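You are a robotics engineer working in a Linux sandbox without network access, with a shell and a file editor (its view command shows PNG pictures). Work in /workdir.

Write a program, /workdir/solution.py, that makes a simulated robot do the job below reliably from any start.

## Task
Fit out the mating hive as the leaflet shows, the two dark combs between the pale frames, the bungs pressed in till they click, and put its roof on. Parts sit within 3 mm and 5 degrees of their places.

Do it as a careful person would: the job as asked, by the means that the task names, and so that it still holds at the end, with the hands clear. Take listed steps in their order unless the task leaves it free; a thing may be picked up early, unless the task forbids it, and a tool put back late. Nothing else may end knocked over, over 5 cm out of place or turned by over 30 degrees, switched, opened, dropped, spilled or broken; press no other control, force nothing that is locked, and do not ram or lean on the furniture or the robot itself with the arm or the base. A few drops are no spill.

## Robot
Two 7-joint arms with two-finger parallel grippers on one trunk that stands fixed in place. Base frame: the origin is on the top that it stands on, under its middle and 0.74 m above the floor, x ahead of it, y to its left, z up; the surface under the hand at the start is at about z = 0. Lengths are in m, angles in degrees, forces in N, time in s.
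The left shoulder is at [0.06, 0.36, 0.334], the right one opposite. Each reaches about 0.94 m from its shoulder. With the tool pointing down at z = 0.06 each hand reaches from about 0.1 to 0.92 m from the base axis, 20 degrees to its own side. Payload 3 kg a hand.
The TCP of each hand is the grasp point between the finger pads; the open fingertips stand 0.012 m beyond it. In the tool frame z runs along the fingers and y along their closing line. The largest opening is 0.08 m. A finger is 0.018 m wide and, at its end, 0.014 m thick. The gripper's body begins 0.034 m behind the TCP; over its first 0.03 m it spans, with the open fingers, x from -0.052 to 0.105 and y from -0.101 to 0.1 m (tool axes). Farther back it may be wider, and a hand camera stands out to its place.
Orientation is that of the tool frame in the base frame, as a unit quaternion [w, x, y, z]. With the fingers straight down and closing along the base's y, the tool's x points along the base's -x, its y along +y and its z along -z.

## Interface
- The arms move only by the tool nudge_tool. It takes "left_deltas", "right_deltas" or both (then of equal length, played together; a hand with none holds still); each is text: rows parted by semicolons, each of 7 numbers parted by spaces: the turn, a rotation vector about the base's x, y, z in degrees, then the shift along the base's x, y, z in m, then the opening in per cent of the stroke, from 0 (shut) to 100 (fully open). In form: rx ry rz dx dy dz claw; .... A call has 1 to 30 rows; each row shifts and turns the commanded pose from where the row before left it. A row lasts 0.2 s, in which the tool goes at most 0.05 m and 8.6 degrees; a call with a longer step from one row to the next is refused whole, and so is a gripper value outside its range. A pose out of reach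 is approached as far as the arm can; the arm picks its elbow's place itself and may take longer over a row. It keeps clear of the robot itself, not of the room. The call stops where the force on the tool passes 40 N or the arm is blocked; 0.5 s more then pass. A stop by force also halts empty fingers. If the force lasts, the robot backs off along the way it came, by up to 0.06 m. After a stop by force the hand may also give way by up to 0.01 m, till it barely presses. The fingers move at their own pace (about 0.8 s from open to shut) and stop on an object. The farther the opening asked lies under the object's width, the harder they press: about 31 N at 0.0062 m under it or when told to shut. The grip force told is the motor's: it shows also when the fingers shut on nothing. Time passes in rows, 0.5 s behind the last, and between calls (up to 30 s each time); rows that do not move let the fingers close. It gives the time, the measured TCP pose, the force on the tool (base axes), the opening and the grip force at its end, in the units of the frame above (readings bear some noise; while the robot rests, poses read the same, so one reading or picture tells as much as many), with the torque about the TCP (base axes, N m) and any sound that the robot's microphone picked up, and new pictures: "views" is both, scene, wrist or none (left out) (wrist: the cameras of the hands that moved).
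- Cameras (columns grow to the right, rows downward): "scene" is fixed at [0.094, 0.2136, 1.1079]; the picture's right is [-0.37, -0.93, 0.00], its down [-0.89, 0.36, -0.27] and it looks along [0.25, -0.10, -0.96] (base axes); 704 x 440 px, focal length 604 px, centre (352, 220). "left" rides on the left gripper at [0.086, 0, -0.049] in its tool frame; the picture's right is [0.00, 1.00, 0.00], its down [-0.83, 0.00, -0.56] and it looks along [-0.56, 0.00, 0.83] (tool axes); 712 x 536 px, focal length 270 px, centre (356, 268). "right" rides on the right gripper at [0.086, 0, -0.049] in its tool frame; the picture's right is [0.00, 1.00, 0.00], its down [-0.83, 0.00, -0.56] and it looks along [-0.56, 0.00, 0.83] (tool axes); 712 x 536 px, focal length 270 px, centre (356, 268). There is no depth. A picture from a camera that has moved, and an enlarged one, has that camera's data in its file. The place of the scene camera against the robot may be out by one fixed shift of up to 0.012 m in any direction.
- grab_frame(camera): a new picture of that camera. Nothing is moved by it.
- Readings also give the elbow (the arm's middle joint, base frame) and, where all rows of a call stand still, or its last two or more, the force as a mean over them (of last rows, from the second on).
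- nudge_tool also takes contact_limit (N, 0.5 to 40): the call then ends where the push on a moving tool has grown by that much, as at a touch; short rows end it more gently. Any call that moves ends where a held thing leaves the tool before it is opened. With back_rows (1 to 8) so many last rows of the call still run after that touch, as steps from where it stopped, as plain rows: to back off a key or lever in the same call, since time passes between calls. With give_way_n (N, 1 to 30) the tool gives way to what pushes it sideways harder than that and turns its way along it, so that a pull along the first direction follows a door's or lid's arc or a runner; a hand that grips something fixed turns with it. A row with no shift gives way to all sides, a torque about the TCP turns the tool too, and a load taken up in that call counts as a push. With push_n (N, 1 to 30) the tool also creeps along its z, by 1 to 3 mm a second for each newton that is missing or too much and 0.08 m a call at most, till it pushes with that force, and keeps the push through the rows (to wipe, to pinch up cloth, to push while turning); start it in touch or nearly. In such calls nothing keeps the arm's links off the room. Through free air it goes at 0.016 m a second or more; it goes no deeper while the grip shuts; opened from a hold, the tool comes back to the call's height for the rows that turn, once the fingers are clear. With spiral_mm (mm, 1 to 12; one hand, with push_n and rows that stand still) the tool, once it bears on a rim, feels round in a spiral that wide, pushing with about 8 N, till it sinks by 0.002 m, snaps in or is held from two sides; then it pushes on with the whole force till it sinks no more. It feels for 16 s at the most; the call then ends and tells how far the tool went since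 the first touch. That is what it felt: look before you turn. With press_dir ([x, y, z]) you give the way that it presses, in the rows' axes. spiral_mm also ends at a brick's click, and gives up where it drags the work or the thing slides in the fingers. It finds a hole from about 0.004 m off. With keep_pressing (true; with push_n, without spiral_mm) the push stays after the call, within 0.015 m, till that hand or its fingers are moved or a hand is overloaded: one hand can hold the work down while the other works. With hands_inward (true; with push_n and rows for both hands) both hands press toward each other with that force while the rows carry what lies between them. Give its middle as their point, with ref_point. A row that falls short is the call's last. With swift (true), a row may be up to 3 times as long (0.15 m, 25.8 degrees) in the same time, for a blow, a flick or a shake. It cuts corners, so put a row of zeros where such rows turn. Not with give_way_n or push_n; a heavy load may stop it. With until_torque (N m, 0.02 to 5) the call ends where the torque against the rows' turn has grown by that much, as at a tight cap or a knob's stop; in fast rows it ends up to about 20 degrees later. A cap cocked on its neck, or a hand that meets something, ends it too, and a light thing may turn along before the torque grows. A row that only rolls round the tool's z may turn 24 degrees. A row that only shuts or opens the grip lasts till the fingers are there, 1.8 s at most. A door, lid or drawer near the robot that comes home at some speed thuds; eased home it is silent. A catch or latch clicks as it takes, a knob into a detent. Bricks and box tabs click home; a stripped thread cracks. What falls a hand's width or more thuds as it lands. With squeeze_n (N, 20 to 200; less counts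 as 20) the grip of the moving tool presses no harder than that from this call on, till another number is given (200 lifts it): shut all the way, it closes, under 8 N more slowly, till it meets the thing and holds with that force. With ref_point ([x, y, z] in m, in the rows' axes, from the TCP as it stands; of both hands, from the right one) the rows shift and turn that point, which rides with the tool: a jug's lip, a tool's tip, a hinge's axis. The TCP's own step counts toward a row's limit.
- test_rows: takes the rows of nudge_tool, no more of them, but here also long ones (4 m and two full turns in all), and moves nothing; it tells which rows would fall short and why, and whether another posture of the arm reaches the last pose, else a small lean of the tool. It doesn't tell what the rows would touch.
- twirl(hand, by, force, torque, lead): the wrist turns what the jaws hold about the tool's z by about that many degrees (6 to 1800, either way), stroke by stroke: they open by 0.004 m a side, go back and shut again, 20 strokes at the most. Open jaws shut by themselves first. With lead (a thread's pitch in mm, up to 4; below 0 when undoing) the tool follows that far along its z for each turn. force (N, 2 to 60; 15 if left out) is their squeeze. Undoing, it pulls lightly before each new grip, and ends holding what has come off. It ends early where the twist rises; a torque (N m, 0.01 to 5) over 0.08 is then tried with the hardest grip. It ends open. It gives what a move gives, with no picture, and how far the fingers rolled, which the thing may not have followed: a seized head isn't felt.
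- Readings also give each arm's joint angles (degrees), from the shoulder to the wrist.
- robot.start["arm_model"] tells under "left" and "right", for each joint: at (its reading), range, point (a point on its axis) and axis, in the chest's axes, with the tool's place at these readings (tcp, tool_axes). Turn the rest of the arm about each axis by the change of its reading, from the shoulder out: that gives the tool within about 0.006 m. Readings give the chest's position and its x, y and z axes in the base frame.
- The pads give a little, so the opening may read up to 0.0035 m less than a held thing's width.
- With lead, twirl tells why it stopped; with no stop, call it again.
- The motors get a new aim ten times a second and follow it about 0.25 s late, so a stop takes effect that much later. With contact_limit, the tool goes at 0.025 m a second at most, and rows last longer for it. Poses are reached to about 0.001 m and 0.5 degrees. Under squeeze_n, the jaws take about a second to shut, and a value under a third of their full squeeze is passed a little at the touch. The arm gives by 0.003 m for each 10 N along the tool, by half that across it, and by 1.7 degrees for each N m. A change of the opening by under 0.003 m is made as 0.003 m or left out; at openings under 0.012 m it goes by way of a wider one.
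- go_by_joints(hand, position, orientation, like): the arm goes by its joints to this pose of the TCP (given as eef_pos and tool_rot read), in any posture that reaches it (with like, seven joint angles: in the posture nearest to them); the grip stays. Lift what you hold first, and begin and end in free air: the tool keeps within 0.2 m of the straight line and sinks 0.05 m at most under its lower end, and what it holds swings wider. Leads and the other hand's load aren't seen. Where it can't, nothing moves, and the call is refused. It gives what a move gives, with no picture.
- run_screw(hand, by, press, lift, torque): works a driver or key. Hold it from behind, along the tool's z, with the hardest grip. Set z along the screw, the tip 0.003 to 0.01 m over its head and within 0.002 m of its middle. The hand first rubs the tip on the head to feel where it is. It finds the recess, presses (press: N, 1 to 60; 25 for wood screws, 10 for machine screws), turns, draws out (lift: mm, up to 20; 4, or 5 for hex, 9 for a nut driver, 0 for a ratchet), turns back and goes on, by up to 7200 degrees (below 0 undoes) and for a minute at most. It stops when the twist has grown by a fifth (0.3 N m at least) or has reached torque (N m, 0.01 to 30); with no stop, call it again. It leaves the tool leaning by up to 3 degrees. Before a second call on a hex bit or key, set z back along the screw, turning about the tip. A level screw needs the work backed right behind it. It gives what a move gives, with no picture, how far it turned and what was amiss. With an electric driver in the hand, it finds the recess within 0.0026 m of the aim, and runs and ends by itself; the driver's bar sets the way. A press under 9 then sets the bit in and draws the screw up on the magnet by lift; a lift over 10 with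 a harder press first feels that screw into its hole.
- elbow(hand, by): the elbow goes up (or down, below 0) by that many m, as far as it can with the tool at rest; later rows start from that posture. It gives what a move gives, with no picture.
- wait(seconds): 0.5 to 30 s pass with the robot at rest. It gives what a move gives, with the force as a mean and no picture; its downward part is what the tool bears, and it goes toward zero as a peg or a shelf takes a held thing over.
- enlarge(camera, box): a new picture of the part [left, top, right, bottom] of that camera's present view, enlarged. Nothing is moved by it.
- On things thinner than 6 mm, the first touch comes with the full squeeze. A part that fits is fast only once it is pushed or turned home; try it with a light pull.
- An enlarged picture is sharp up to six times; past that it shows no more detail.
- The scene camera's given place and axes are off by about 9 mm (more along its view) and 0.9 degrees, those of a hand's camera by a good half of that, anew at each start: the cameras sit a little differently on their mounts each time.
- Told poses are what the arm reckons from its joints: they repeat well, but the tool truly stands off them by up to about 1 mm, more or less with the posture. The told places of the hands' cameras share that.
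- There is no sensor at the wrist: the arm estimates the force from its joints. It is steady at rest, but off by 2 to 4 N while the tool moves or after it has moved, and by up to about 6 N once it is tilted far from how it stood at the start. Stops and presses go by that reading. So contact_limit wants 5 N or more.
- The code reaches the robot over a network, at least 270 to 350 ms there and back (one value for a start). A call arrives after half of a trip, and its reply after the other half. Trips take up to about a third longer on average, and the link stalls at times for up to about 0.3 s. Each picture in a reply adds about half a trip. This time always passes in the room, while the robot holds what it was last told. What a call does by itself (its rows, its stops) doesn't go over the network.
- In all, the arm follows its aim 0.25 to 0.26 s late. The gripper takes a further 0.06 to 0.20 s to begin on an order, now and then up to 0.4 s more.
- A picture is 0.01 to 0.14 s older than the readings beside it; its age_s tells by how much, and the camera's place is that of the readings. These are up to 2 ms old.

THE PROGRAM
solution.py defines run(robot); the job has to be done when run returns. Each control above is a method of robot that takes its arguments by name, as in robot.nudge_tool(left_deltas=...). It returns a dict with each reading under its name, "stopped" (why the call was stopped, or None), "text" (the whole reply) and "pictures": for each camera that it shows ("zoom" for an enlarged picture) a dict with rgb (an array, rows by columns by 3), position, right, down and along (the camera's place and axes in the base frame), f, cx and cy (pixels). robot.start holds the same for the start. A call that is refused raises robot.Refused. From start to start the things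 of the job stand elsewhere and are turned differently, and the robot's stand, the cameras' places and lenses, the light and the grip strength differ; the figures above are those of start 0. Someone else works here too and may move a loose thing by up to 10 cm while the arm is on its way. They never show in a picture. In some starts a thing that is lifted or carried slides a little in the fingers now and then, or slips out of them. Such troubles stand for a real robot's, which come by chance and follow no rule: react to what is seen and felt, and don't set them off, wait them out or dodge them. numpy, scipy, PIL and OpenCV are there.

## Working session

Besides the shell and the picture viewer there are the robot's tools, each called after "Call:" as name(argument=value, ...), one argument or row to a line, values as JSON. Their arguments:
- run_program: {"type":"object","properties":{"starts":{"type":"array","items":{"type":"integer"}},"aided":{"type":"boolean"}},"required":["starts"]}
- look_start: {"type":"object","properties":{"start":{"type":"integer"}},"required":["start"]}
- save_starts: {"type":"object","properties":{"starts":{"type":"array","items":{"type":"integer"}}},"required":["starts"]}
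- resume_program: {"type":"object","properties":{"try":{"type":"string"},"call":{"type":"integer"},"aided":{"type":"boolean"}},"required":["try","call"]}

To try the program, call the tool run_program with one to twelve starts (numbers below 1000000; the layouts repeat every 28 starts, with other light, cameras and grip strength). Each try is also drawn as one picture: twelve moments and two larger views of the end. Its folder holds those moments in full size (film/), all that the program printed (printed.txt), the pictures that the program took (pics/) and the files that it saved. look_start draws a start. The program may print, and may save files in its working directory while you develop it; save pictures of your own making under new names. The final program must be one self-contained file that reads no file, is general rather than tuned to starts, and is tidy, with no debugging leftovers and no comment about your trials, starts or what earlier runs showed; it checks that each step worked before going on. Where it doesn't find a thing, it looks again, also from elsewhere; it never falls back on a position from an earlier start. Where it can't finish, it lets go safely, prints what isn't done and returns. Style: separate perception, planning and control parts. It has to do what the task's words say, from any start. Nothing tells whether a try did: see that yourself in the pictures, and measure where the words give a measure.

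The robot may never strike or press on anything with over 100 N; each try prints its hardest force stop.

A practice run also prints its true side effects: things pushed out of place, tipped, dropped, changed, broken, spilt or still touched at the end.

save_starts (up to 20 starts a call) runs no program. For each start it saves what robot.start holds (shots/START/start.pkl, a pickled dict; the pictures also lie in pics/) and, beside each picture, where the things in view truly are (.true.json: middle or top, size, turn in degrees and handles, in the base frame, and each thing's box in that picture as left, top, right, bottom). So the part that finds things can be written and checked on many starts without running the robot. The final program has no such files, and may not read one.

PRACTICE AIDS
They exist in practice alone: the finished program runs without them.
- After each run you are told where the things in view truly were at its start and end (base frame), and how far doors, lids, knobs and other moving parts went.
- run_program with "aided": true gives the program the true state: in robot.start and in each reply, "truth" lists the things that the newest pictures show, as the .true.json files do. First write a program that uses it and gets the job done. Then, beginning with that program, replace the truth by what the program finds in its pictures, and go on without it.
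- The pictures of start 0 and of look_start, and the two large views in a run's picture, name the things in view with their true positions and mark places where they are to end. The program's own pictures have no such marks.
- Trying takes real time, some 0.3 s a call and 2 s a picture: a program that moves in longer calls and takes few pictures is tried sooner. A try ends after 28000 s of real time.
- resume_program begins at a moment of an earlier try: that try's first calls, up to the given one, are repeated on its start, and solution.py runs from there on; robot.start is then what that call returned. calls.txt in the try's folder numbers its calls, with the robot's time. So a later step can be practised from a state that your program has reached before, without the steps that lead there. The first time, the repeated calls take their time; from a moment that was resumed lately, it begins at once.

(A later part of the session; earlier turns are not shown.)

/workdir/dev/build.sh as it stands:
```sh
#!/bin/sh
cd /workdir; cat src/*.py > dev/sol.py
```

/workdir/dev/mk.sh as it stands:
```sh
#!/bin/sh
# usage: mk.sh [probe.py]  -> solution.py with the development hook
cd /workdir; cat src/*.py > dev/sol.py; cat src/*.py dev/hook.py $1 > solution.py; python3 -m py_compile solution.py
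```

```bash
cd /workdir; cat dev/fake.py; cat dev/hook.py; cat dev/inject.py; cat /tmp/p1.py; cat dev/flat.py; cat dev/case.py
```

```text
# kinematic dry run of the whole job on the truth: finds route / planning troubles
from plan import *
import sol, io, contextlib
class FakeLink:
    def __init__(s): s.reply=dict(START); s.clicks=0
class KinHand(Hand):
    def __init__(s,link,name,rng):
        s.q=np.array(START[name+'_joint angles']); s.w=.08; s.rng=rng; s.link=link; s.name=name
        s.arm=Arm(START['arm_model'][name],np.array(START['chest position'])); s.moves=0
        s.side=np.sign(s.arm.shoulder[1]); s.camera=Camera(); s.mount=inverse(toolpose(START,name))@camera_pose(START['pictures'][name])
        s.aim,s.opening=s.tool,.08; s.load=s.grasp=s.origin=s.stroke=None
    tool=property(lambda s:s.arm.tool(s.q)); joints=property(lambda s:s.q); width=property(lambda s:s.w); holds_on=property(lambda s:True)
    def go(s,posture,tool=None):
        s.q=posture if tool is None else s.arm.follow(posture[None],[tool]*3)[0,-1]; s.aim=s.tool; s.moves+=1
    def play(s,poses,**o):
        s.q=s.arm.follow(s.q[None],poses)[0,-1]; s.aim=poses[-1]; s.w=s.opening
        if (s.q<s.arm.limits[:,0]-1).any() or (s.q>s.arm.limits[:,1]+1).any(): print('LIMIT',s.name,s.q.round())
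        if o.get('contact_limit')==5.0: s.q=s.arm.follow(s.q[None],[raised(s.aim,.006)])[0,-1]; s.aim=s.tool; return 'touch'
        if o.get('contact_limit')==24.0: s.link.clicks+=1
        if o.get('contact_limit')==6.0 and s.load:
            low=s.load.shape.boxes.at(s.load_pose).corners()[:,2].min()
            if low<-.002: s.q=s.arm.follow(s.q[None],[raised(s.aim,.003)])[0,-1]; s.aim=s.tool; return 'touch'
    def grip(s,thing,grasp): Hand.grip(s,thing,grasp); s.w=grasp.hold.width*MM
    def look(s,other): return None
class FakeWatch:
    def follow(s,*a): return True
    def notice_changes(s,*a): return []
    def steady_pose(s,thing,*a): return thing.pose
    def free_pose(s,shape,guesses,*a): return guesses[0]
    def offered_pose(s,shape,guess,view): return guess
    def find(s,*a): return False
def make_job(sc,seed=0):
    rng=np.random.default_rng(seed); j=Job.__new__(Job); j.link=FakeLink(); j.scene=sc; j.attempts=[]
    j.hands=[KinHand(j.link,h,rng) for h in HANDS]; j.planner=Planner(sc,j.hands); j.watch=FakeWatch(); j.survey=lambda:None
    for h in j.hands: h.go(j.planner.rest(h))
    return j
def one(a):
    s,seed=a; rng=np.random.default_rng(seed); sc=full_scene(s); sc.centre=sc.centre*[1,1,0]
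    if s==16: sc.gate.pose=shift(.469,-.018,.012)@turn('z',-13+90)@turn('y',90)@shift(.01,0,-.05)
    if sc.leaflet.pose is None: sc.leaflet.pose=shift(*sc.centre)@shift(.313,0,0)@turn("y",33)
    for t in sc.things: t.pose=shift(*rng.normal(0,.0007,2))@t.pose@turn('z',rng.normal(0,.2))
    j=make_job(sc,seed); out=io.StringIO(); t0=time.time(); j.sits_right=lambda *a:True
    with contextlib.redirect_stdout(out): j.run()
    return f"{s} {time.time()-t0:.0f}s go={sum(h.moves for h in j.hands)} "+out.getvalue().replace('The hive is fitted out.','OK').replace('\n',' | ')[:600]
if __name__=='__main__':
    from multiprocessing import Pool
    seed=int(sys.argv[1])
    for r in Pool(2).imap(one,[(s,seed) for s in list(map(int,sys.argv[2:])) or range(28)]): print(r,flush=True)


# ---- development hook
import pickle as _pickle, time as _time
from PIL import Image as _Image
np.set_printoptions(precision=2, suppress=True, linewidth=200)
_LOG = open("log.txt", "w")
_COUNT = [0]
def LOG(*a):
    print(*a, file=_LOG, flush=True)
def _show(T):
    return f"{(T[:3,3]*1000).round(1)} {Rotation.from_matrix(T[:3,:3]).as_euler('xyz',degrees=True).round(2)}"
def _true_pose(t):
    n,c,yaw=t['name'],np.array(t['centre']),t['yaw']
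    if n=='mating hive': return shift(c[0],c[1],0)@turn('z',yaw+90)@shift(.0175,0,0)
    if n=='entrance gate': return shift(*c)@turn('z',yaw+90)@turn('y',-t['tilt'])@shift(0.01,0,-.05)
    if n=='leaflet': return shift(c[0],c[1],0)@turn('z',yaw+90)@shift(-.0965,0,0)@turn('y',33)
    return shift(c[0],c[1],t['foot_top_z'][0])@turn('z',yaw+90)
_NAMES={'mating hive':['hive'],'frame rack':['rack'],'leaflet':['leaflet'],'entrance gate':['gate'],'queen excluder':['excluder'],'syrup feeder':['feeder'],'comb frame':['first comb','second comb'],'foundation frame':['first pale frame','second pale frame'],'crown board':['crown board'],'cork bung':['first bung','second bung'],'hive roof':['roof']}
def _use_truth(sc,tr):
    by={t.name:t for t in sc.things}; used={}
    for t in sorted(tr,key=lambda t:t['centre'][1]):
        k=used.get(t['name'],0); used[t['name']]=k+1
        if k<len(_NAMES[t['name']]): by[_NAMES[t['name']][k]].pose=_true_pose(t)
_call = Link.call
def _logged(self, control, **k):
    _COUNT[0] += 1
    try:
        r = _call(self, control, **k)
    except Trouble as e:
        LOG(f"#{_COUNT[0]} REFUSED", e); raise
    h = k.get("hand") or k.get("camera") or ("left" if "left_deltas" in k else "right")
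    if control in ("grab_frame", "enlarge"):
        LOG(f"#{_COUNT[0]} t={r['t']} {control} {h}")
    else:
        n = k.get(h + "_deltas", "").count(";") + 1
        extra = {a: b for a, b in k.items() if a not in ("hand", "position", "orientation", "like", "views", "left_deltas", "right_deltas")}
        snd = [l for l in r["text"].split("\n") if any(w in l.lower() for w in ("heard", "click", "thud", "reach", "short", "spiral", "left the", "sank", "felt"))]
        if k.get("like") is not None and np.abs(np.array(r[h+'_joint angles']) - k['like']).max() > 4: snd.append(f"LIKE {np.array(k['like']).round()} GOT {np.array(r[h+'_joint angles']).round()}")
        LOG(f"#{_COUNT[0]} t={r['t']} {control[:5]} {h[0]} n={n} {extra or ''} p={np.array(r[h+'_eef_pos'])*1000} F={np.array(r[h+'_force'])} M={np.array(r[h+'_torque'])} w={r[h+'_grip_width']*1000:.1f} {(r['stopped'] or '').replace('the force on the tool changed by as much as was asked','TOUCH').split('; the commanded')[0]} {[l for l in snd if l != r['stopped']] or ''}")
    return r
Link.call = _logged
_View_init = View.__init__
def _saving(self, picture, camera, screens):
    _View_init(self, picture, camera, screens)
    self.tag = _COUNT[0]
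    r = {k: v for k, v in _LINK[0].reply.items() if k not in ("pictures",)}
    picture = {**picture, "rgb": cv2.imencode(".jpg", picture["rgb"], [cv2.IMWRITE_JPEG_QUALITY, 97, cv2.IMWRITE_JPEG_SAMPLING_FACTOR, cv2.IMWRITE_JPEG_SAMPLING_FACTOR_444])[1]}
    _pickle.dump(dict(P=picture, reply=r, offset=camera.offset.copy(), screens=(screens.centres, screens.axes, screens.halves),
                      poses={t.name: t.pose for t in _SCENE[0].things}), open(f"v{_COUNT[0]:03d}.pkl", "wb"))
View.__init__ = _saving
_LINK, _SCENE = [None], [None]
_Link_init, _Scene_init = Link.__init__, Scene.__init__
def _li(self, robot): _Link_init(self, robot); _LINK[0] = self
def _si(self): _Scene_init(self); _SCENE[0] = self
Link.__init__, Scene.__init__ = _li, _si
import functools as _ft, builtins as _bi
def print(*a, **k):
    if "file" not in k: LOG("PRINT", *a)
    _bi.print(*a, **k)
def _rel(A, B):
    d = inverse(A) @ B
    return f"d={(d[:3,3]*1000).round(2)} r={Rotation.from_matrix(d[:3,:3]).as_rotvec(degrees=True).round(2)}"
_SHAPES = {id(v): k for k, v in list(globals().items()) if isinstance(v, Shape)}
_fit_edges, _QUIET = fit_edges, [0]
def fit_edges(shape, pose, views, screens, frame, sigma, search=True):
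    f = _fit_edges(shape, pose, views, screens, frame, sigma, search)
    if not _QUIET[0]:
        LOG(f"    fit {_SHAPES[id(shape)]} s={sigma[0]} sup={f.support:.2f} n={f.count} {_rel(pose, f.pose)} -> {_show(f.pose)}")
        _pickle.dump((_SHAPES[id(shape)], pose, f.pose, frame, sigma, (screens.centres, screens.axes, screens.halves), views[-1].camera.offset), open(f"v{views[-1].tag:03d}.fits", "ab"))
    return f
def _quiet(owner, name, after=None):
    f = getattr(owner, name) if owner else globals()[name]
    def g(*a, **k):
        _QUIET[0] += 1; t0 = _time.process_time()
        try: r = f(*a, **k)
        finally: _QUIET[0] -= 1
        if after: after(r, _time.process_time() - t0, *a)
        return r
    setattr(owner, name, g) if owner else globals().__setitem__(name, g)
_quiet(None, "calibrate", lambda r, t, cam, *a: LOG("  calib", _show(r), cam.offset * 1000))
_quiet(Search, "best", lambda r, t, s, *a: LOG(f"  best {_SHAPES[id(s.shape)]} sup={r.support:.2f} col={r.colour:.2f} n={r.count} {_show(r.pose)} {t:.1f}s"))
_quiet(FreeSearch, "best", lambda r, t, s, *a: LOG(f"  free {_SHAPES[id(s.shape)]} " + (f"sup={r.support:.2f} col={r.colour:.2f} n={r.count} {_show(r.pose)} mid {apply(r.pose, s.shape.middle)*1000}" if r else "none") + f" {t:.1f}s"))
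_quiet(Watch, "notice_changes", lambda r, t, *a: r and LOG("  changes", [x.name for x in r]))
def _plan_log(r, t, *a):
    thing, p = r
    if isinstance(p, Slide): LOG(f"PLAN slide {thing.name} {p.hand.name} cost {p.cost:.1f} {_rel(thing.pose, p.motions[-1] @ thing.pose)} {t:.1f}s")
    elif isinstance(p, Tipping): LOG(f"PLAN tip {thing.name} {p.hand.name} at {p.berth.wall.name} depth {p.berth.depth:.3f} cost {p.cost:.1f} {t:.1f}s")
    else: LOG(f"PLAN {'fit' if p.final else 'relay'} {thing.name} {p.hand.name} cost {p.cost:.1f} tilt {np.degrees(np.arcsin(p.place.contact[2,0])):.0f} {'' if p.pick else 'FROM HAND'} {p.grasp.hold.point} w{p.grasp.hold.width} {'MEET' if p.meeting else ''} {t:.1f}s")
_quiet(Planner, "next_move", _plan_log)
_next_move = Planner.next_move
def _kept_move(self, part):
    sc = self.scene
    _pickle.dump(dict(poses={t.name: t.pose for t in sc.things}, centre=sc.centre, fitted=[t.name for t in sc.fitted], call=_COUNT[0], part=part.name, seats={t.name: t.seat for t in sc.parts},
                      reply={k: v for k, v in _LINK[0].reply.items() if k != 'pictures'}, held=[(h.load.name, h.load.holds.index(h.grasp.hold), h.grasp.tool) if h.load else None for h in self.hands],
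                      hands=[(h.camera.offset, h.camera.table_colour, h.mount, h.aim, h.opening) for h in self.hands]), open(f"state_{_COUNT[0]:04d}.pkl", "wb"))
    if part.pose is not None and not part.shape.is_at_rest(part.pose): LOG(f"LIES {part.name} #{_COUNT[0]} mid {(part.middle*1000).round()} up {part.pose[2,:3].round(2)}")
    return _next_move(self, part)
Planner.next_move = _kept_move
def _announce(name):
    f = getattr(Job, name)
    def g(*a, **k):
        LOG("STEP", name); return f(*a, **k)
    setattr(Job, name, g)
for _n in ("take", "hand_over", "insert", "press_home", "press_with_fingertips", "sits_right", "put_back", "stand_clear", "slide", "set_down", "preview_seat", "look_round", "tip_up"):
    if hasattr(Job, _n): _announce(_n)
_do_step = Job.do_step
def _saved_step(self, part):
    if part in self.scene.fitted: return
    _pickle.dump(dict(poses={t.name: t.pose for t in self.scene.things}, centre=self.scene.centre, fitted=[t.name for t in self.scene.fitted], call=_COUNT[0], reply={k: v for k, v in self.link.reply.items() if k != 'pictures'},
                      hands=[(h.camera.offset, h.camera.table_colour, h.mount, h.aim, h.opening) for h in self.hands]), open(f"state{len(self.scene.fitted):02d}.pkl", "wb"))
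    LOG(f"==== {part.name} (after call {_COUNT[0]})")
    return _do_step(self, part)
Job.do_step = _saved_step

# ---- practice only: lets chosen parts fall once while they are carried, and goes on past parts that fail
_DROP = {}
def _arm_drops(robot, names):
    rng = np.random.default_rng(int(robot.start["pictures"]["left"]["rgb"].sum()) % 99991 if "left" in robot.start.get("pictures", {}) else 1)
    for n in names: _DROP[n] = rng.uniform(0.04, 0.16) if rng.random() < 0.5 else rng.uniform(0.16, 0.45)
    if "gate" in _DROP and rng.random() < 0.4: _DROP["gate"] += 0.4
    LOG("DROPS", {k: round(v, 2) for k, v in _DROP.items()})
_play, _go = Hand.play, Hand.go
def _drop(hand):
    thing = hand.load; del _DROP[thing.name]
    LOG("INJECT drop", thing.name)
    hand.load = None
    hand.opening = min(hand.grasp.hold.width * MM + 5 * MM, 0.08); _play(hand, [hand.aim] * 4)
    hand.opening = 0.0; _play(hand, [hand.aim])
    hand.load = thing
    if hand.holds_on: LOG("INJECT still held")
    hand.check_load()
def _play2(self, poses, **k):
    name = self.load.name if self.load else None
    if name in _DROP and not k:
        d = np.cumsum(np.linalg.norm(np.diff([p[:3, 3] for p in [self.aim] + poses], axis=0), axis=1))
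        if d[-1] > _DROP[name]:
            i = int(np.searchsorted(d, _DROP[name])) + 1
            _play(self, poses[:i]); _drop(self)
            return _play(self, poses[i:])
        _DROP[name] -= d[-1]
    return _play(self, poses, **k)
def _go2(self, posture, tool=None):
    name = self.load.name if self.load else None
    if name in _DROP:
        d = gap(self.tool, self.arm.tool(posture))[0]
        if d > _DROP[name]:
            _go(self, self.joints + (posture - self.joints) * max(_DROP[name] / d, 0.1)); _drop(self)
        else: _DROP[name] -= d
    return _go(self, posture, tool)
Hand.play, Hand.go = _play2, _go2
_step = Job.do_step
def _lenient(self, part):
    try: _step(self, part)
    except Trouble as e:
        print("FAILED", e, "at", None if part.pose is None else _show(part.pose))
        self.stand_clear()
        if part.shape is CROWN: self.scene.parts[:] = [p for p in self.scene.parts if p.shape is not BUNG]
        if part.pose is None: self.scene.things.remove(part)
Job.do_step = _lenient
def run(robot):
    job = Job(robot)
    _arm_drops(robot, [p.name for p in job.scene.parts])
    job.run()

def run(robot):
    job = Job(robot); job.survey(); sc, pl, ex = job.scene, job.planner, job.scene.excluder
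    picks = pl.with_picks(ex, [p for p in pl.openers(ex, final=False) if p.grasp.hold.fits and p.grasp.cost < 0.1])
    flat = shift(z=0.003) @ turn("x", 90)
    for pair in pl.free_spots(ex, flat, picks[0].hand, np.array([0.5, 0, 0]))[:40]:
        ups = [p @ shift(y=-0.003) @ turn("x", -90) @ shift(y=-0.003) for p in pair]
        ups = [raised(u, -u[2, 3]) for u in ups]
        plan = pl.complete(ex, picks[:8], ups)
        if plan: break
    job.take(ex, plan); hand = plan.hand
    job.approach(hand, plan.place)
    goal = plan.target @ hand.grasp.tool
    hand.move(raised(goal, 0.01)); hand.feel([raised(goal, -0.002)], step=MM)
    hand.let_go(0.012)
    way = -plan.target[:3, 1]
    hand.move(shift(*0.03 * way) @ hand.aim, 0.01); hand.move(raised(hand.aim, 0.12)); hand.stroke = None
    ex.lost_at, ex.pose = plan.target[:3, 3] + 0.056 * way, None
    job.look_for_missing()
    LOG("flat at", _show(ex.pose))
    for k in range(3):
        picks = pl.with_picks(ex, pl.openers(ex, final=False))
        LOG(len(picks), "picks")
        plan = picks[min(2 * k, len(picks) - 1)]; hand = plan.hand
        hand.set_opening(plan.grasp.opening); job.approach(hand, plan.pick)
        near, contact = job.close_in(hand, ex, plan.pick)
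        hand.feel([hand.trimmed(near), hand.trimmed(contact)])
        job.look(hand)
        if k == 1:
            for w in (66, 63, 60, 57): hand.set_opening(w * MM)
        hand.set_opening(0.0); hand.play([hand.aim] * 5); job.look(hand)
        if hand.width > 0.02:
            for dz in (0.01, 0.03, 0.06):
                hand.move(raised(hand.aim, dz), 0.008); job.look(hand)
            hand.move(raised(hand.aim, -0.098), 0.008)
        hand.set_opening(0.08); job.withdraw(hand)
        ex.lose(); job.look_for_missing()
# flat.py SEED [layouts] : excluder laid flat near its way from rack to hive; follow the planner's moves
from case import *
def one(a):
    s,seed=a; rng=np.random.default_rng(seed*100+s); sc=full_scene(s); sc.centre=sc.centre*[1,1,0]
    if sc.leaflet.pose is None: sc.leaflet.pose=shift(*sc.centre)@shift(.313,0,0)@turn("y",33)
    sc.count_fitted(sc.gate); part=sc.excluder; a0,b0=part.middle,sc.hive.pose[:3,3]
    for _ in range(3000):
        p=a0+rng.uniform(0,.8)*(b0-a0)+rng.normal(0,.08,3)
        part.pose=shift(p[0],p[1],.003)@turn('z',rng.uniform(0,360))@turn('x',90)@shift(z=-.056)
        if part.boxes.clearance(sc.obstacles([part],False))>.002: break
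    j=make_job(sc); out=[]; t0=time.time(); start=(part.middle*1000).round()
    for _ in range(6):
        try: thing,p=j.planner.next_move(part)
        except Trouble: out.append('NOWAY'); break
        if isinstance(p,Slide):
            thing.pose=p.motions[-1]@thing.pose; out.append('dock' if len(p.motions)>1 else 'draw')
            if len(p.motions)>1: 
                w=min((w for w in sc.walls()),key=lambda w:part.boxes.distance((w[1]@shift(y=np.clip((inverse(w[1])@shift(*part.middle))[1,3],-w[2],w[2])))[None,:3,3])[0])
                thing.pose=shift(*.002*w[1][:3,0])@thing.pose
        elif isinstance(p,Tipping): b=p.berth; sc.set_pose(part,b.hinge(90)@inverse(b.edge)@part.pose); out.append(f'tip:{b.wall.name}{b.depth*1000:.0f}')
        elif p.final: out.append('OK'); break
        else: thing.pose=p.target; out.append('relay:'+thing.name)
    if out[-1]!='OK':
        pickle.dump(dict(poses={t.name:t.pose for t in sc.things},centre=sc.centre,fitted=['gate'],part='excluder',seats={},held=[None,None],reply={h.name+'_joint angles':h.joints for h in j.hands}),open(f'/workdir/runs/999_start0/state_{seed*100+s:04d}.pkl','wb'))
    return f"{s} {start[:2]} {' '.join(out)} {time.time()-t0:.0f}s"
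if __name__=='__main__':
    from multiprocessing import Pool
    os.makedirs('/workdir/runs/999_start0',exist_ok=True)
    for r in Pool(2).imap(one,[(s,int(sys.argv[1])) for s in list(map(int,sys.argv[2:])) or range(28)]): print(r,flush=True)
# case.py RUN/START:call ... -> plan from a saved state
from fake import *
import glob
def case(a):
    r,n=a.split(':'); d=glob.glob(f'/workdir/runs/{r.split("/")[0]}_start{r.split("/")[1]}')[0]
    st=pickle.load(open(f'{d}/state_{int(n):04d}.pkl','rb')); sc=Scene(); by={t.name:t for t in sc.things}
    for k,p in st['poses'].items(): by[k].pose=p
    for k,p in st['seats'].items():
        if k in by: by[k].seat=p
    sc.centre,sc.fitted=st['centre'],[by[k] for k in st['fitted']]
    j=make_job(sc)
    for h,held in zip(j.hands,st['held']):
        h.q=np.array(st['reply'][h.name+'_joint angles']); h.aim=h.tool
        if held:
            h.load=by[held[0]]; h.grasp=Grasp(h.load.holds[min(held[1],len(h.load.holds)-1)],held[2],0); h.w=h.grasp.hold.width*MM
    return j,by[st['part']]
def show(T): return f"{(T[:3,3]*1000).round()} up {T[2,:3].round(2)}"
def tell(thing,p):
    if isinstance(p,Slide): return f"slide {thing.name} {p.hand.name} cost {p.cost:.1f} by {((apply(p.motions[-1],thing.middle)-thing.middle)*1000).round()} turn {rotation_between(np.eye(4),p.motions[-1])[2]:.0f}"
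    if not isinstance(p,Transfer): return f"{type(p).__name__} {thing.name} {p.hand.name} cost {p.cost:.1f}"
    return f"{'fit' if p.final else 'relay'} {thing.name} {p.hand.name} cost {p.cost:.1f} {p.grasp.hold.point} w{p.grasp.hold.width} {'MEET' if p.meeting else ''} {'' if p.final else show(p.target)}"
def one_case(a):
    j,part=case(a); t0=time.time()
    try: r=tell(*j.planner.next_move(part))
    except Trouble as e: r='NOWAY'
    return f"{a} {part.name}: {r} {time.time()-t0:.0f}s"
if __name__=='__main__':
    from multiprocessing import Pool
    for r in Pool(2).imap(one_case,sys.argv[1:]): print(r,flush=True)
```

```bash
cd /workdir; sh dev/mk.sh; cd dev; sh build.sh; cat py; (time timeout 1500 ./py fake.py 11) > /tmp/fake11.txt 2>&1 &
sleep 570; cat /tmp/fake11.txt
```

```text
#!/bin/sh
cd /workdir/dev; rm -f /tmp/m.jpg; OMP_NUM_THREADS=1 PYTHONPATH=.:$PYTHONPATH python3 "$@"
0 35s go=46 OK | 
1 38s go=39 OK | 
2 19s go=45 OK | 
3 22s go=42 OK | 
4 41s go=47 OK | 
5 37s go=50 OK | 
6 28s go=42 OK | 
7 37s go=43 OK | 
8 30s go=45 OK | 
9 44s go=49 OK | 
10 32s go=47 OK | 
11 25s go=45 OK | 
12 18s go=38 OK | 
13 29s go=42 OK | 
14 44s go=50 OK | 
15 30s go=45 OK | 
16 40s go=44 OK | 
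17 16s go=42 OK | 
18 24s go=45 OK | 
19 34s go=44 OK | 
20 19s go=45 OK | 
21 22s go=45 OK | 
22 37s go=50 OK | 
23 24s go=40 OK | 
24 24s go=49 OK | 
25 15s go=38 OK | 
26 38s go=42 OK | 
27 21s go=48 OK | 

real	7m0.988s
user	13m37.128s
sys	0m0.723s
```

Call:
run_program(
  starts=[196,197,198,199,200,201,202,203,204,205],
)

```text
start 196: the program ran to its end; ended at 702 s after 371 calls; force stops 0; side effects: none; picture: runs/032_start196/film.png
truly, at the start (base frame, m): foundation frame middle [0.495, 0.434, 0.058], turned -87.0 degrees; comb frame middle [0.5, 0.354, 0.058], turned -87.0 degrees; comb frame middle [0.502, 0.314, 0.058], turned -87.0 degrees; foundation frame middle [0.497, 0.394, 0.058], turned -87.0 degrees; queen excluder middle [0.504, 0.274, 0.064], turned -87.0 degrees; entrance gate middle [0.601, 0.079, 0.004], turned 1.0 degrees; syrup feeder middle [0.507, 0.04, 0.053], turned 175.0 degrees; crown board middle [0.188, -0.143, 0.013], turned 7.0 degrees; hive roof middle [0.524, -0.201, 0.032], turned -91.0 degrees; cork bung middle [0.352, 0.324, 0.012], turned 99.0 degrees; cork bung middle [0.364, 0.47, 0.012], turned -153.0 degrees; mating hive middle [0.308, 0.1, 0.069], turned -90.0 degrees; frame rack middle [0.501, 0.334, 0.014], turned -87.0 degrees; leaflet middle [0.734, 0.1, 0.133], turned -90.0 degrees
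truly, at the end (base frame, m): foundation frame middle [0.325, 0.082, 0.074], turned 90.0 degrees; foundation frame middle [0.325, 0.191, 0.074], turned -90.0 degrees; entrance gate middle [0.23, 0.099, 0.062], turned -90.0 degrees; crown board middle [0.326, 0.098, 0.138], turned 90.0 degrees; hive roof middle [0.326, 0.098, 0.153], turned -90.0 degrees; cork bung middle [0.326, 0.173, 0.138], turned -30.0 degrees; cork bung middle [0.326, 0.023, 0.138], turned 123.0 degrees
first bung: the first bung is not where it was
The hive is fitted out.

start 197: the program ran to its end; ended at 1016 s after 493 calls; force stops 2, the hardest at 43 N; side effects: none; picture: runs/032_start197/film.png
truly, at the start (base frame, m): foundation frame middle [0.479, 0.619, 0.058], turned -74.0 degrees; comb frame middle [0.502, 0.542, 0.058], turned -74.0 degrees; comb frame middle [0.513, 0.503, 0.058], turned -74.0 degrees; foundation frame middle [0.49, 0.58, 0.058], turned -74.0 degrees; queen excluder middle [0.524, 0.465, 0.064], turned -74.0 degrees; entrance gate middle [0.509, 0.287, 0.004], turned 102.0 degrees; syrup feeder middle [0.321, 0.399, 0.053], turned -88.0 degrees; crown board middle [0.203, -0.086, 0.013], turned -69.0 degrees; hive roof middle [0.511, -0.089, 0.032], turned -97.0 degrees; cork bung middle [0.279, 0.493, 0.012], turned -20.0 degrees; cork bung middle [0.268, 0.596, 0.012], turned -8.0 degrees; leaflet middle [0.737, 0.214, 0.133], turned -90.0 degrees; mating hive middle [0.308, 0.2, 0.069], turned -90.0 degrees
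truly, at the end (base frame, m): entrance gate middle [0.233, 0.192, 0.062], turned -95.0 degrees; crown board middle [0.329, 0.184, 0.138], turned -95.0 degrees; hive roof middle [0.328, 0.183, 0.153], turned -95.0 degrees; cork bung middle [0.335, 0.259, 0.138], turned -65.0 degrees; cork bung middle [0.323, 0.109, 0.138], turned 46.0 degrees; frame rack middle [0.507, 0.523, 0.014], turned -74.0 degrees
first comb: the first comb slipped out of the left hand
first comb: the hive isn't seen where it was
first comb: the hive isn't seen where it was
first bung: the first bung slipped out of the left hand
first bung: the first bung is not where it was
first bung: the first bung is not where it was
first bung: the first bung is not where it was
first bung: the first bung is not where it was
The hive is fitted out.

start 198: the program ran to its end; ended at 206 s after 82 calls; force stops 0; side effects: mh gate is still touched; picture: runs/032_start198/film.png
truly, at the start (base frame, m): foundation frame middle [0.51, 0.377, 0.058], turned -96.0 degrees; comb frame middle [0.501, 0.297, 0.058], turned -96.0 degrees; comb frame middle [0.497, 0.257, 0.058], turned -96.0 degrees; foundation frame middle [0.506, 0.337, 0.058], turned -96.0 degrees; queen excluder middle [0.492, 0.218, 0.064], turned -96.0 degrees; entrance gate middle [0.307, 0.498, 0.004], turned 114.0 degrees; syrup feeder middle [0.503, 0.057, 0.053], turned 24.0 degrees; crown board middle [0.264, -0.298, 0.013], turned -172.0 degrees; hive roof middle [0.518, -0.289, 0.032], turned -86.0 degrees; cork bung middle [0.282, 0.248, 0.012], turned -65.0 degrees; cork bung middle [0.363, 0.339, 0.012], turned -121.0 degrees; leaflet middle [0.734, 0.0, 0.133], turned -90.0 degrees; frame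 rack middle [0.499, 0.277, 0.014], turned -96.0 degrees; mating hive middle [0.308, 0.0, 0.069], turned -90.0 degrees
truly, at the end (base frame, m): foundation frame middle [0.51, 0.377, 0.058], turned -96.0 degrees; comb frame middle [0.501, 0.297, 0.058], turned -96.0 degrees; comb frame middle [0.497, 0.257, 0.058], turned -96.0 degrees; foundation frame middle [0.506, 0.337, 0.058], turned -96.0 degrees; queen excluder middle [0.492, 0.218, 0.064], turned -96.0 degrees; entrance gate middle [0.382, 0.453, 0.404], turned 106.0 degrees; syrup feeder middle [0.503, 0.057, 0.053], turned 24.0 degrees; crown board middle [0.264, -0.298, 0.013], turned -172.0 degrees; hive roof middle [0.518, -0.289, 0.032], turned -86.0 degrees; cork bung middle [0.282, 0.248, 0.012], turned -65.0 degrees; cork bung middle [0.363, 0.339, 0.012], turned -121.0 degrees
gate: the gate is the other way round
gate: there is no way to take the gate to its seat
gate: the gate is the other way round
gate: there is no way to put the gate back
gate: there is no way to put the gate back
Stopped: the gate could not be fitted.
left hand: there is no way to put the gate back
Not done: gate, excluder, feeder, first comb, second comb, first pale frame, second pale frame, crown board, first bung, second bung, roof.

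start 199: the program ran to its end; ended at 118 s after 45 calls; force stops 0; side effects: mh gate is still touched; picture: runs/032_start199/film.png
truly, at the start (base frame, m): foundation frame middle [0.479, 0.184, 0.058], turned -86.0 degrees; comb frame middle [0.485, 0.105, 0.058], turned -86.0 degrees; comb frame middle [0.488, 0.065, 0.058], turned -86.0 degrees; foundation frame middle [0.482, 0.145, 0.058], turned -86.0 degrees; queen excluder middle [0.49, 0.025, 0.064], turned -86.0 degrees; entrance gate middle [0.304, 0.25, 0.004], turned 59.0 degrees; syrup feeder middle [0.512, -0.264, 0.053], turned -49.0 degrees; crown board middle [0.195, -0.53, 0.013], turned 5.0 degrees; hive roof middle [0.512, -0.5, 0.032], turned -90.0 degrees; cork bung middle [0.328, 0.034, 0.012], turned -101.0 degrees; cork bung middle [0.322, 0.099, 0.012], turned 82.0 degrees; mating hive middle [0.308, -0.2, 0.069], turned -90.0 degrees; frame rack middle [0.486, 0.085, 0.014], turned -86.0 degrees; leaflet middle [0.738, -0.238, 0.133], turned -90.0 degrees
truly, at the end (base frame, m): foundation frame middle [0.479, 0.184, 0.058], turned -86.0 degrees; comb frame middle [0.485, 0.105, 0.058], turned -86.0 degrees; comb frame middle [0.488, 0.065, 0.058], turned -86.0 degrees; foundation frame middle [0.482, 0.145, 0.058], turned -86.0 degrees; queen excluder middle [0.49, 0.025, 0.064], turned -86.0 degrees; entrance gate middle [0.381, -0.655, 0.404], turned 48.0 degrees; syrup feeder middle [0.512, -0.264, 0.053], turned -49.0 degrees; crown board middle [0.195, -0.53, 0.013], turned 5.0 degrees; hive roof middle [0.512, -0.5, 0.032], turned -90.0 degrees; cork bung middle [0.322, 0.099, 0.012], turned 82.0 degrees
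gate: the gate is the other way round
gate: there is no way to take the gate to its seat
gate: there is no way to put the gate back
gate: there is no way to put the gate back
Stopped: the gate could not be fitted.
right hand: there is no way to put the gate back
Not done: gate, excluder, feeder, first comb, second comb, first pale frame, second pale frame, crown board, first bung, second bung, roof.

start 200: the program ran to its end; ended at 291 s after 122 calls; force stops 0; side effects: mh gate is still touched; picture: runs/032_start200/film.png
truly, at the start (base frame, m): foundation frame middle [0.457, 0.271, 0.058], turned -92.0 degrees; comb frame middle [0.454, 0.191, 0.058], turned -92.0 degrees; comb frame middle [0.453, 0.151, 0.058], turned -92.0 degrees; foundation frame middle [0.456, 0.231, 0.058], turned -92.0 degrees; queen excluder middle [0.451, 0.111, 0.064], turned -92.0 degrees; entrance gate middle [0.577, -0.062, 0.004], turned -17.0 degrees; syrup feeder middle [0.345, 0.403, 0.053], turned 102.0 degrees; crown board middle [0.241, -0.388, 0.013], turned 114.0 degrees; hive roof middle [0.513, -0.411, 0.032], turned -95.0 degrees; cork bung middle [0.296, 0.252, 0.012], turned -92.0 degrees; leaflet middle [0.734, -0.1, 0.133], turned -90.0 degrees; frame rack middle [0.453, 0.171, 0.014], turned -92.0 degrees
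truly, at the end (base frame, m): foundation frame middle [0.457, 0.271, 0.058], turned -92.0 degrees; comb frame middle [0.454, 0.191, 0.058], turned -92.0 degrees; comb frame middle [0.453, 0.151, 0.058], turned -92.0 degrees; foundation frame middle [0.456, 0.231, 0.058], turned -92.0 degrees; queen excluder middle [0.451, 0.111, 0.064], turned -92.0 degrees; entrance gate middle [0.382, 0.36, 0.404], turned 90.0 degrees; syrup feeder middle [0.345, 0.403, 0.053], turned 102.0 degrees; crown board middle [0.241, -0.388, 0.013], turned 114.0 degrees; hive roof middle [0.513, -0.411, 0.032], turned -95.0 degrees; cork bung middle [0.296, 0.252, 0.012], turned -92.0 degrees
gate: the gate is the other way round
gate: the gate is the other way round
gate: there is no way to take the gate to its seat
gate: the gate is the other way round
gate: the gate is the other way round
gate: there is no way to put the gate back
gate: there is no way to put the gate back
Stopped: the gate could not be fitted.
left hand: there is no way to put the gate back
Not done: gate, excluder, feeder, first comb, second comb, first pale frame, second pale frame, crown board, first bung, second bung, roof.

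start 201: the program ran to its end; ended at 108 s after 41 calls; force stops 0; side effects: mh gate is still touched; picture: runs/032_start201/film.png
truly, at the start (base frame, m): foundation frame middle [0.466, 0.316, 0.058], turned -101.0 degrees; comb frame middle [0.45, 0.238, 0.058], turned -101.0 degrees; comb frame middle [0.443, 0.198, 0.058], turned -101.0 degrees; foundation frame middle [0.458, 0.277, 0.058], turned -101.0 degrees; queen excluder middle [0.435, 0.159, 0.064], turned -101.0 degrees; entrance gate middle [0.49, -0.002, 0.004], turned -168.0 degrees; syrup feeder middle [0.11, 0.121, 0.053], turned 156.0 degrees; crown board middle [0.232, -0.41, 0.013], turned -108.0 degrees; hive roof middle [0.463, -0.205, 0.032], turned -90.0 degrees; cork bung middle [0.219, 0.235, 0.012], turned 18.0 degrees; cork bung middle [0.282, 0.231, 0.012], turned -95.0 degrees; leaflet middle [0.674, -0.098, 0.133], turned -89.0 degrees; frame rack middle [0.446, 0.218, 0.014], turned -101.0 degrees; mating hive middle [0.258, -0.1, 0.069], turned -90.0 degrees
truly, at the end (base frame, m): foundation frame middle [0.466, 0.316, 0.058], turned -101.0 degrees; comb frame middle [0.45, 0.238, 0.058], turned -101.0 degrees; comb frame middle [0.443, 0.198, 0.058], turned -101.0 degrees; foundation frame middle [0.458, 0.277, 0.058], turned -101.0 degrees; queen excluder middle [0.435, 0.159, 0.064], turned -101.0 degrees; entrance gate middle [0.383, -0.546, 0.404], turned 60.0 degrees; syrup feeder middle [0.11, 0.121, 0.053], turned 156.0 degrees; crown board middle [0.232, -0.41, 0.013], turned -108.0 degrees; hive roof middle [0.463, -0.205, 0.032], turned -90.0 degrees; cork bung middle [0.219, 0.235, 0.012], turned 18.0 degrees; cork bung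 middle [0.282, 0.231, 0.012], turned -95.0 degrees; frame rack middle [0.446, 0.218, 0.014], turned -101.0 degrees
gate: the gate is the other way round
gate: there is no way to take the gate to its seat
gate: there is no way to put the gate back
gate: there is no way to put the gate back
Stopped: the gate could not be fitted.
right hand: there is no way to put the gate back
Not done: gate, excluder, feeder, first comb, second comb, first pale frame, second pale frame, crown board, first bung, second bung, roof.

start 202: the program ran to its end; ended at 141 s after 56 calls; force stops 0; side effects: mh gate is still touched; picture: runs/032_start202/film.png
truly, at the start (base frame, m): foundation frame middle [0.494, 0.15, 0.058], turned -90.0 degrees; comb frame middle [0.494, 0.07, 0.058], turned -90.0 degrees; comb frame middle [0.494, 0.03, 0.058], turned -90.0 degrees; foundation frame middle [0.494, 0.11, 0.058], turned -90.0 degrees; queen excluder middle [0.495, -0.01, 0.064], turned -90.0 degrees; entrance gate middle [0.595, -0.252, 0.004], turned 4.0 degrees; syrup feeder middle [0.259, 0.037, 0.053], turned 0.0 degrees; crown board middle [0.229, -0.552, 0.013], turned -33.0 degrees; hive roof middle [0.501, -0.517, 0.032], turned -85.0 degrees; cork bung middle [0.359, 0.098, 0.012], turned 160.0 degrees; cork bung middle [0.256, 0.173, 0.012], turned -58.0 degrees; frame rack middle [0.494, 0.05, 0.014], turned -90.0 degrees; mating hive middle [0.308, -0.2, 0.069], turned -90.0 degrees; leaflet middle [0.734, -0.2, 0.133], turned -90.0 degrees
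truly, at the end (base frame, m): foundation frame middle [0.494, 0.15, 0.058], turned -90.0 degrees; comb frame middle [0.494, 0.07, 0.058], turned -90.0 degrees; comb frame middle [0.494, 0.03, 0.058], turned -90.0 degrees; foundation frame middle [0.494, 0.11, 0.058], turned -90.0 degrees; queen excluder middle [0.495, -0.01, 0.064], turned -90.0 degrees; entrance gate middle [0.381, -0.664, 0.403], turned 47.0 degrees; syrup feeder middle [0.259, 0.037, 0.053], turned 0.0 degrees; crown board middle [0.229, -0.552, 0.013], turned -33.0 degrees; hive roof middle [0.501, -0.517, 0.032], turned -85.0 degrees; cork bung middle [0.359, 0.098, 0.012], turned 160.0 degrees; cork bung middle [0.256, 0.173, 0.012], turned -58.0 degrees
gate: the gate is the other way round
gate: there is no way to take the gate to its seat
gate: there is no way to put the gate back
gate: there is no way to put the gate back
Stopped: the gate could not be fitted.
right hand: there is no way to put the gate back
Not done: gate, excluder, feeder, first comb, second comb, first pale frame, second pale frame, crown board, first bung, second bung, roof.

start 203: the program ran to its end; ended at 755 s after 359 calls; force stops 0; side effects: none; picture: runs/032_start203/film.png
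truly, at the start (base frame, m): foundation frame middle [0.495, 0.179, 0.058], turned -95.0 degrees; comb frame middle [0.488, 0.099, 0.058], turned -95.0 degrees; comb frame middle [0.484, 0.059, 0.058], turned -95.0 degrees; foundation frame middle [0.492, 0.139, 0.058], turned -95.0 degrees; queen excluder middle [0.48, 0.019, 0.064], turned -95.0 degrees; entrance gate middle [0.254, 0.01, 0.004], turned -116.0 degrees; syrup feeder middle [0.503, -0.265, 0.053], turned 130.0 degrees; crown board middle [0.197, -0.514, 0.013], turned 10.0 degrees; hive roof middle [0.519, -0.55, 0.032], turned -87.0 degrees; cork bung middle [0.279, 0.127, 0.012], turned -50.0 degrees; cork bung middle [0.367, 0.215, 0.012], turned -89.0 degrees; frame rack middle [0.486, 0.079, 0.014], turned -95.0 degrees; mating hive middle [0.308, -0.2, 0.069], turned -90.0 degrees; leaflet middle [0.726, -0.161, 0.133], turned -91.0 degrees
truly, at the end (base frame, m): foundation frame middle [0.325, -0.217, 0.074], turned 90.0 degrees; entrance gate middle [0.231, -0.201, 0.062], turned -90.0 degrees; crown board middle [0.326, -0.2, 0.138], turned 90.0 degrees; hive roof middle [0.325, -0.201, 0.153], turned 90.0 degrees; cork bung middle [0.327, -0.275, 0.138], turned -16.0 degrees; cork bung middle [0.326, -0.125, 0.138], turned -134.0 degrees
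feeder: the feeder is not where it was
The hive is fitted out.

start 204: the program ran to its end; ended at 234 s after 96 calls; force stops 0; side effects: mh gate is still touched; picture: runs/032_start204/film.png
truly, at the start (base frame, m): foundation frame middle [0.556, 0.517, 0.058], turned -117.0 degrees; comb frame middle [0.52, 0.446, 0.058], turned -117.0 degrees; comb frame middle [0.502, 0.41, 0.058], turned -117.0 degrees; foundation frame middle [0.538, 0.482, 0.058], turned -117.0 degrees; queen excluder middle [0.484, 0.375, 0.064], turned -117.0 degrees; entrance gate middle [0.505, -0.007, 0.004], turned 174.0 degrees; syrup feeder middle [0.246, 0.315, 0.053], turned -95.0 degrees; crown board middle [0.208, -0.16, 0.013], turned -11.0 degrees; hive roof middle [0.514, -0.23, 0.032], turned -96.0 degrees; cork bung middle [0.24, 0.419, 0.012], turned -75.0 degrees; cork bung middle [0.302, 0.405, 0.012], turned -124.0 degrees; leaflet middle [0.734, 0.1, 0.133], turned -90.0 degrees; frame rack middle [0.511, 0.428, 0.014], turned -117.0 degrees; mating hive middle [0.307, 0.1, 0.069], turned -90.0 degrees
truly, at the end (base frame, m): foundation frame middle [0.556, 0.517, 0.058], turned -117.0 degrees; comb frame middle [0.52, 0.446, 0.058], turned -117.0 degrees; comb frame middle [0.502, 0.41, 0.058], turned -117.0 degrees; foundation frame middle [0.538, 0.482, 0.058], turned -117.0 degrees; queen excluder middle [0.484, 0.375, 0.064], turned -117.0 degrees; entrance gate middle [0.383, -0.36, 0.405], turned 90.0 degrees; syrup feeder middle [0.246, 0.315, 0.053], turned -95.0 degrees; crown board middle [0.208, -0.16, 0.013], turned -11.0 degrees; hive roof middle [0.514, -0.23, 0.032], turned -96.0 degrees; cork bung middle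 [0.24, 0.419, 0.012], turned -75.0 degrees; cork bung middle [0.302, 0.405, 0.012], turned -124.0 degrees; frame rack middle [0.511, 0.428, 0.014], turned -117.0 degrees
gate: the gate is the other way round
gate: the gate is the other way round
gate: there is no way to take the gate to its seat
gate: the gate is the other way round
gate: there is no way to put the gate back
gate: there is no way to put the gate back
Stopped: the gate could not be fitted.
right hand: there is no way to put the gate back
Not done: gate, excluder, feeder, first comb, second comb, first pale frame, second pale frame, crown board, first bung, second bung, roof.

start 205: the program ran to its end; ended at 413 s after 168 calls; force stops 0; side effects: none; picture: runs/032_start205/film.png
truly, at the start (base frame, m): foundation frame middle [0.461, 0.16, 0.058], turned -81.0 degrees; comb frame middle [0.474, 0.081, 0.058], turned -81.0 degrees; comb frame middle [0.48, 0.041, 0.058], turned -81.0 degrees; foundation frame middle [0.467, 0.12, 0.058], turned -81.0 degrees; queen excluder middle [0.486, 0.002, 0.064], turned -81.0 degrees; entrance gate middle [0.552, -0.29, 0.004], turned 1.0 degrees; syrup feeder middle [0.437, -0.241, 0.053], turned -156.0 degrees; crown board middle [0.194, -0.519, 0.013], turned 12.0 degrees; hive roof middle [0.469, -0.553, 0.032], turned -95.0 degrees; frame rack middle [0.477, 0.061, 0.014], turned -81.0 degrees; leaflet middle [0.684, -0.25, 0.133], turned -90.0 degrees; mating hive middle [0.258, -0.25, 0.069], turned -90.0 degrees
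truly, at the end (base frame, m): foundation frame middle [0.461, 0.16, 0.058], turned -81.0 degrees; comb frame middle [0.474, 0.081, 0.058], turned -81.0 degrees; comb frame middle [0.48, 0.041, 0.058], turned -81.0 degrees; foundation frame middle [0.467, 0.12, 0.058], turned -81.0 degrees; queen excluder middle [0.486, 0.002, 0.064], turned -81.0 degrees; entrance gate middle [0.48, -0.205, 0.004], turned 0.0 degrees; syrup feeder middle [0.441, 0.352, 0.053], turned -90.0 degrees; crown board middle [0.194, -0.519, 0.013], turned 12.0 degrees; hive roof middle [0.469, -0.553, 0.032], turned -95.0 degrees
gate: the gate is the other way round
gate: there is no way to take the gate to its seat
gate: the gate is not where it was
gate: the gate is the other way round
gate: there is no way to take the gate to its seat
gate: the gate is not where it was
gate: the gate is the other way round
gate: there is no way to take the gate to its seat
Stopped: the gate could not be fitted.
Not done: gate, excluder, feeder, first comb, second comb, first pale frame, second pale frame, crown board, first bung, second bung, roof.
```

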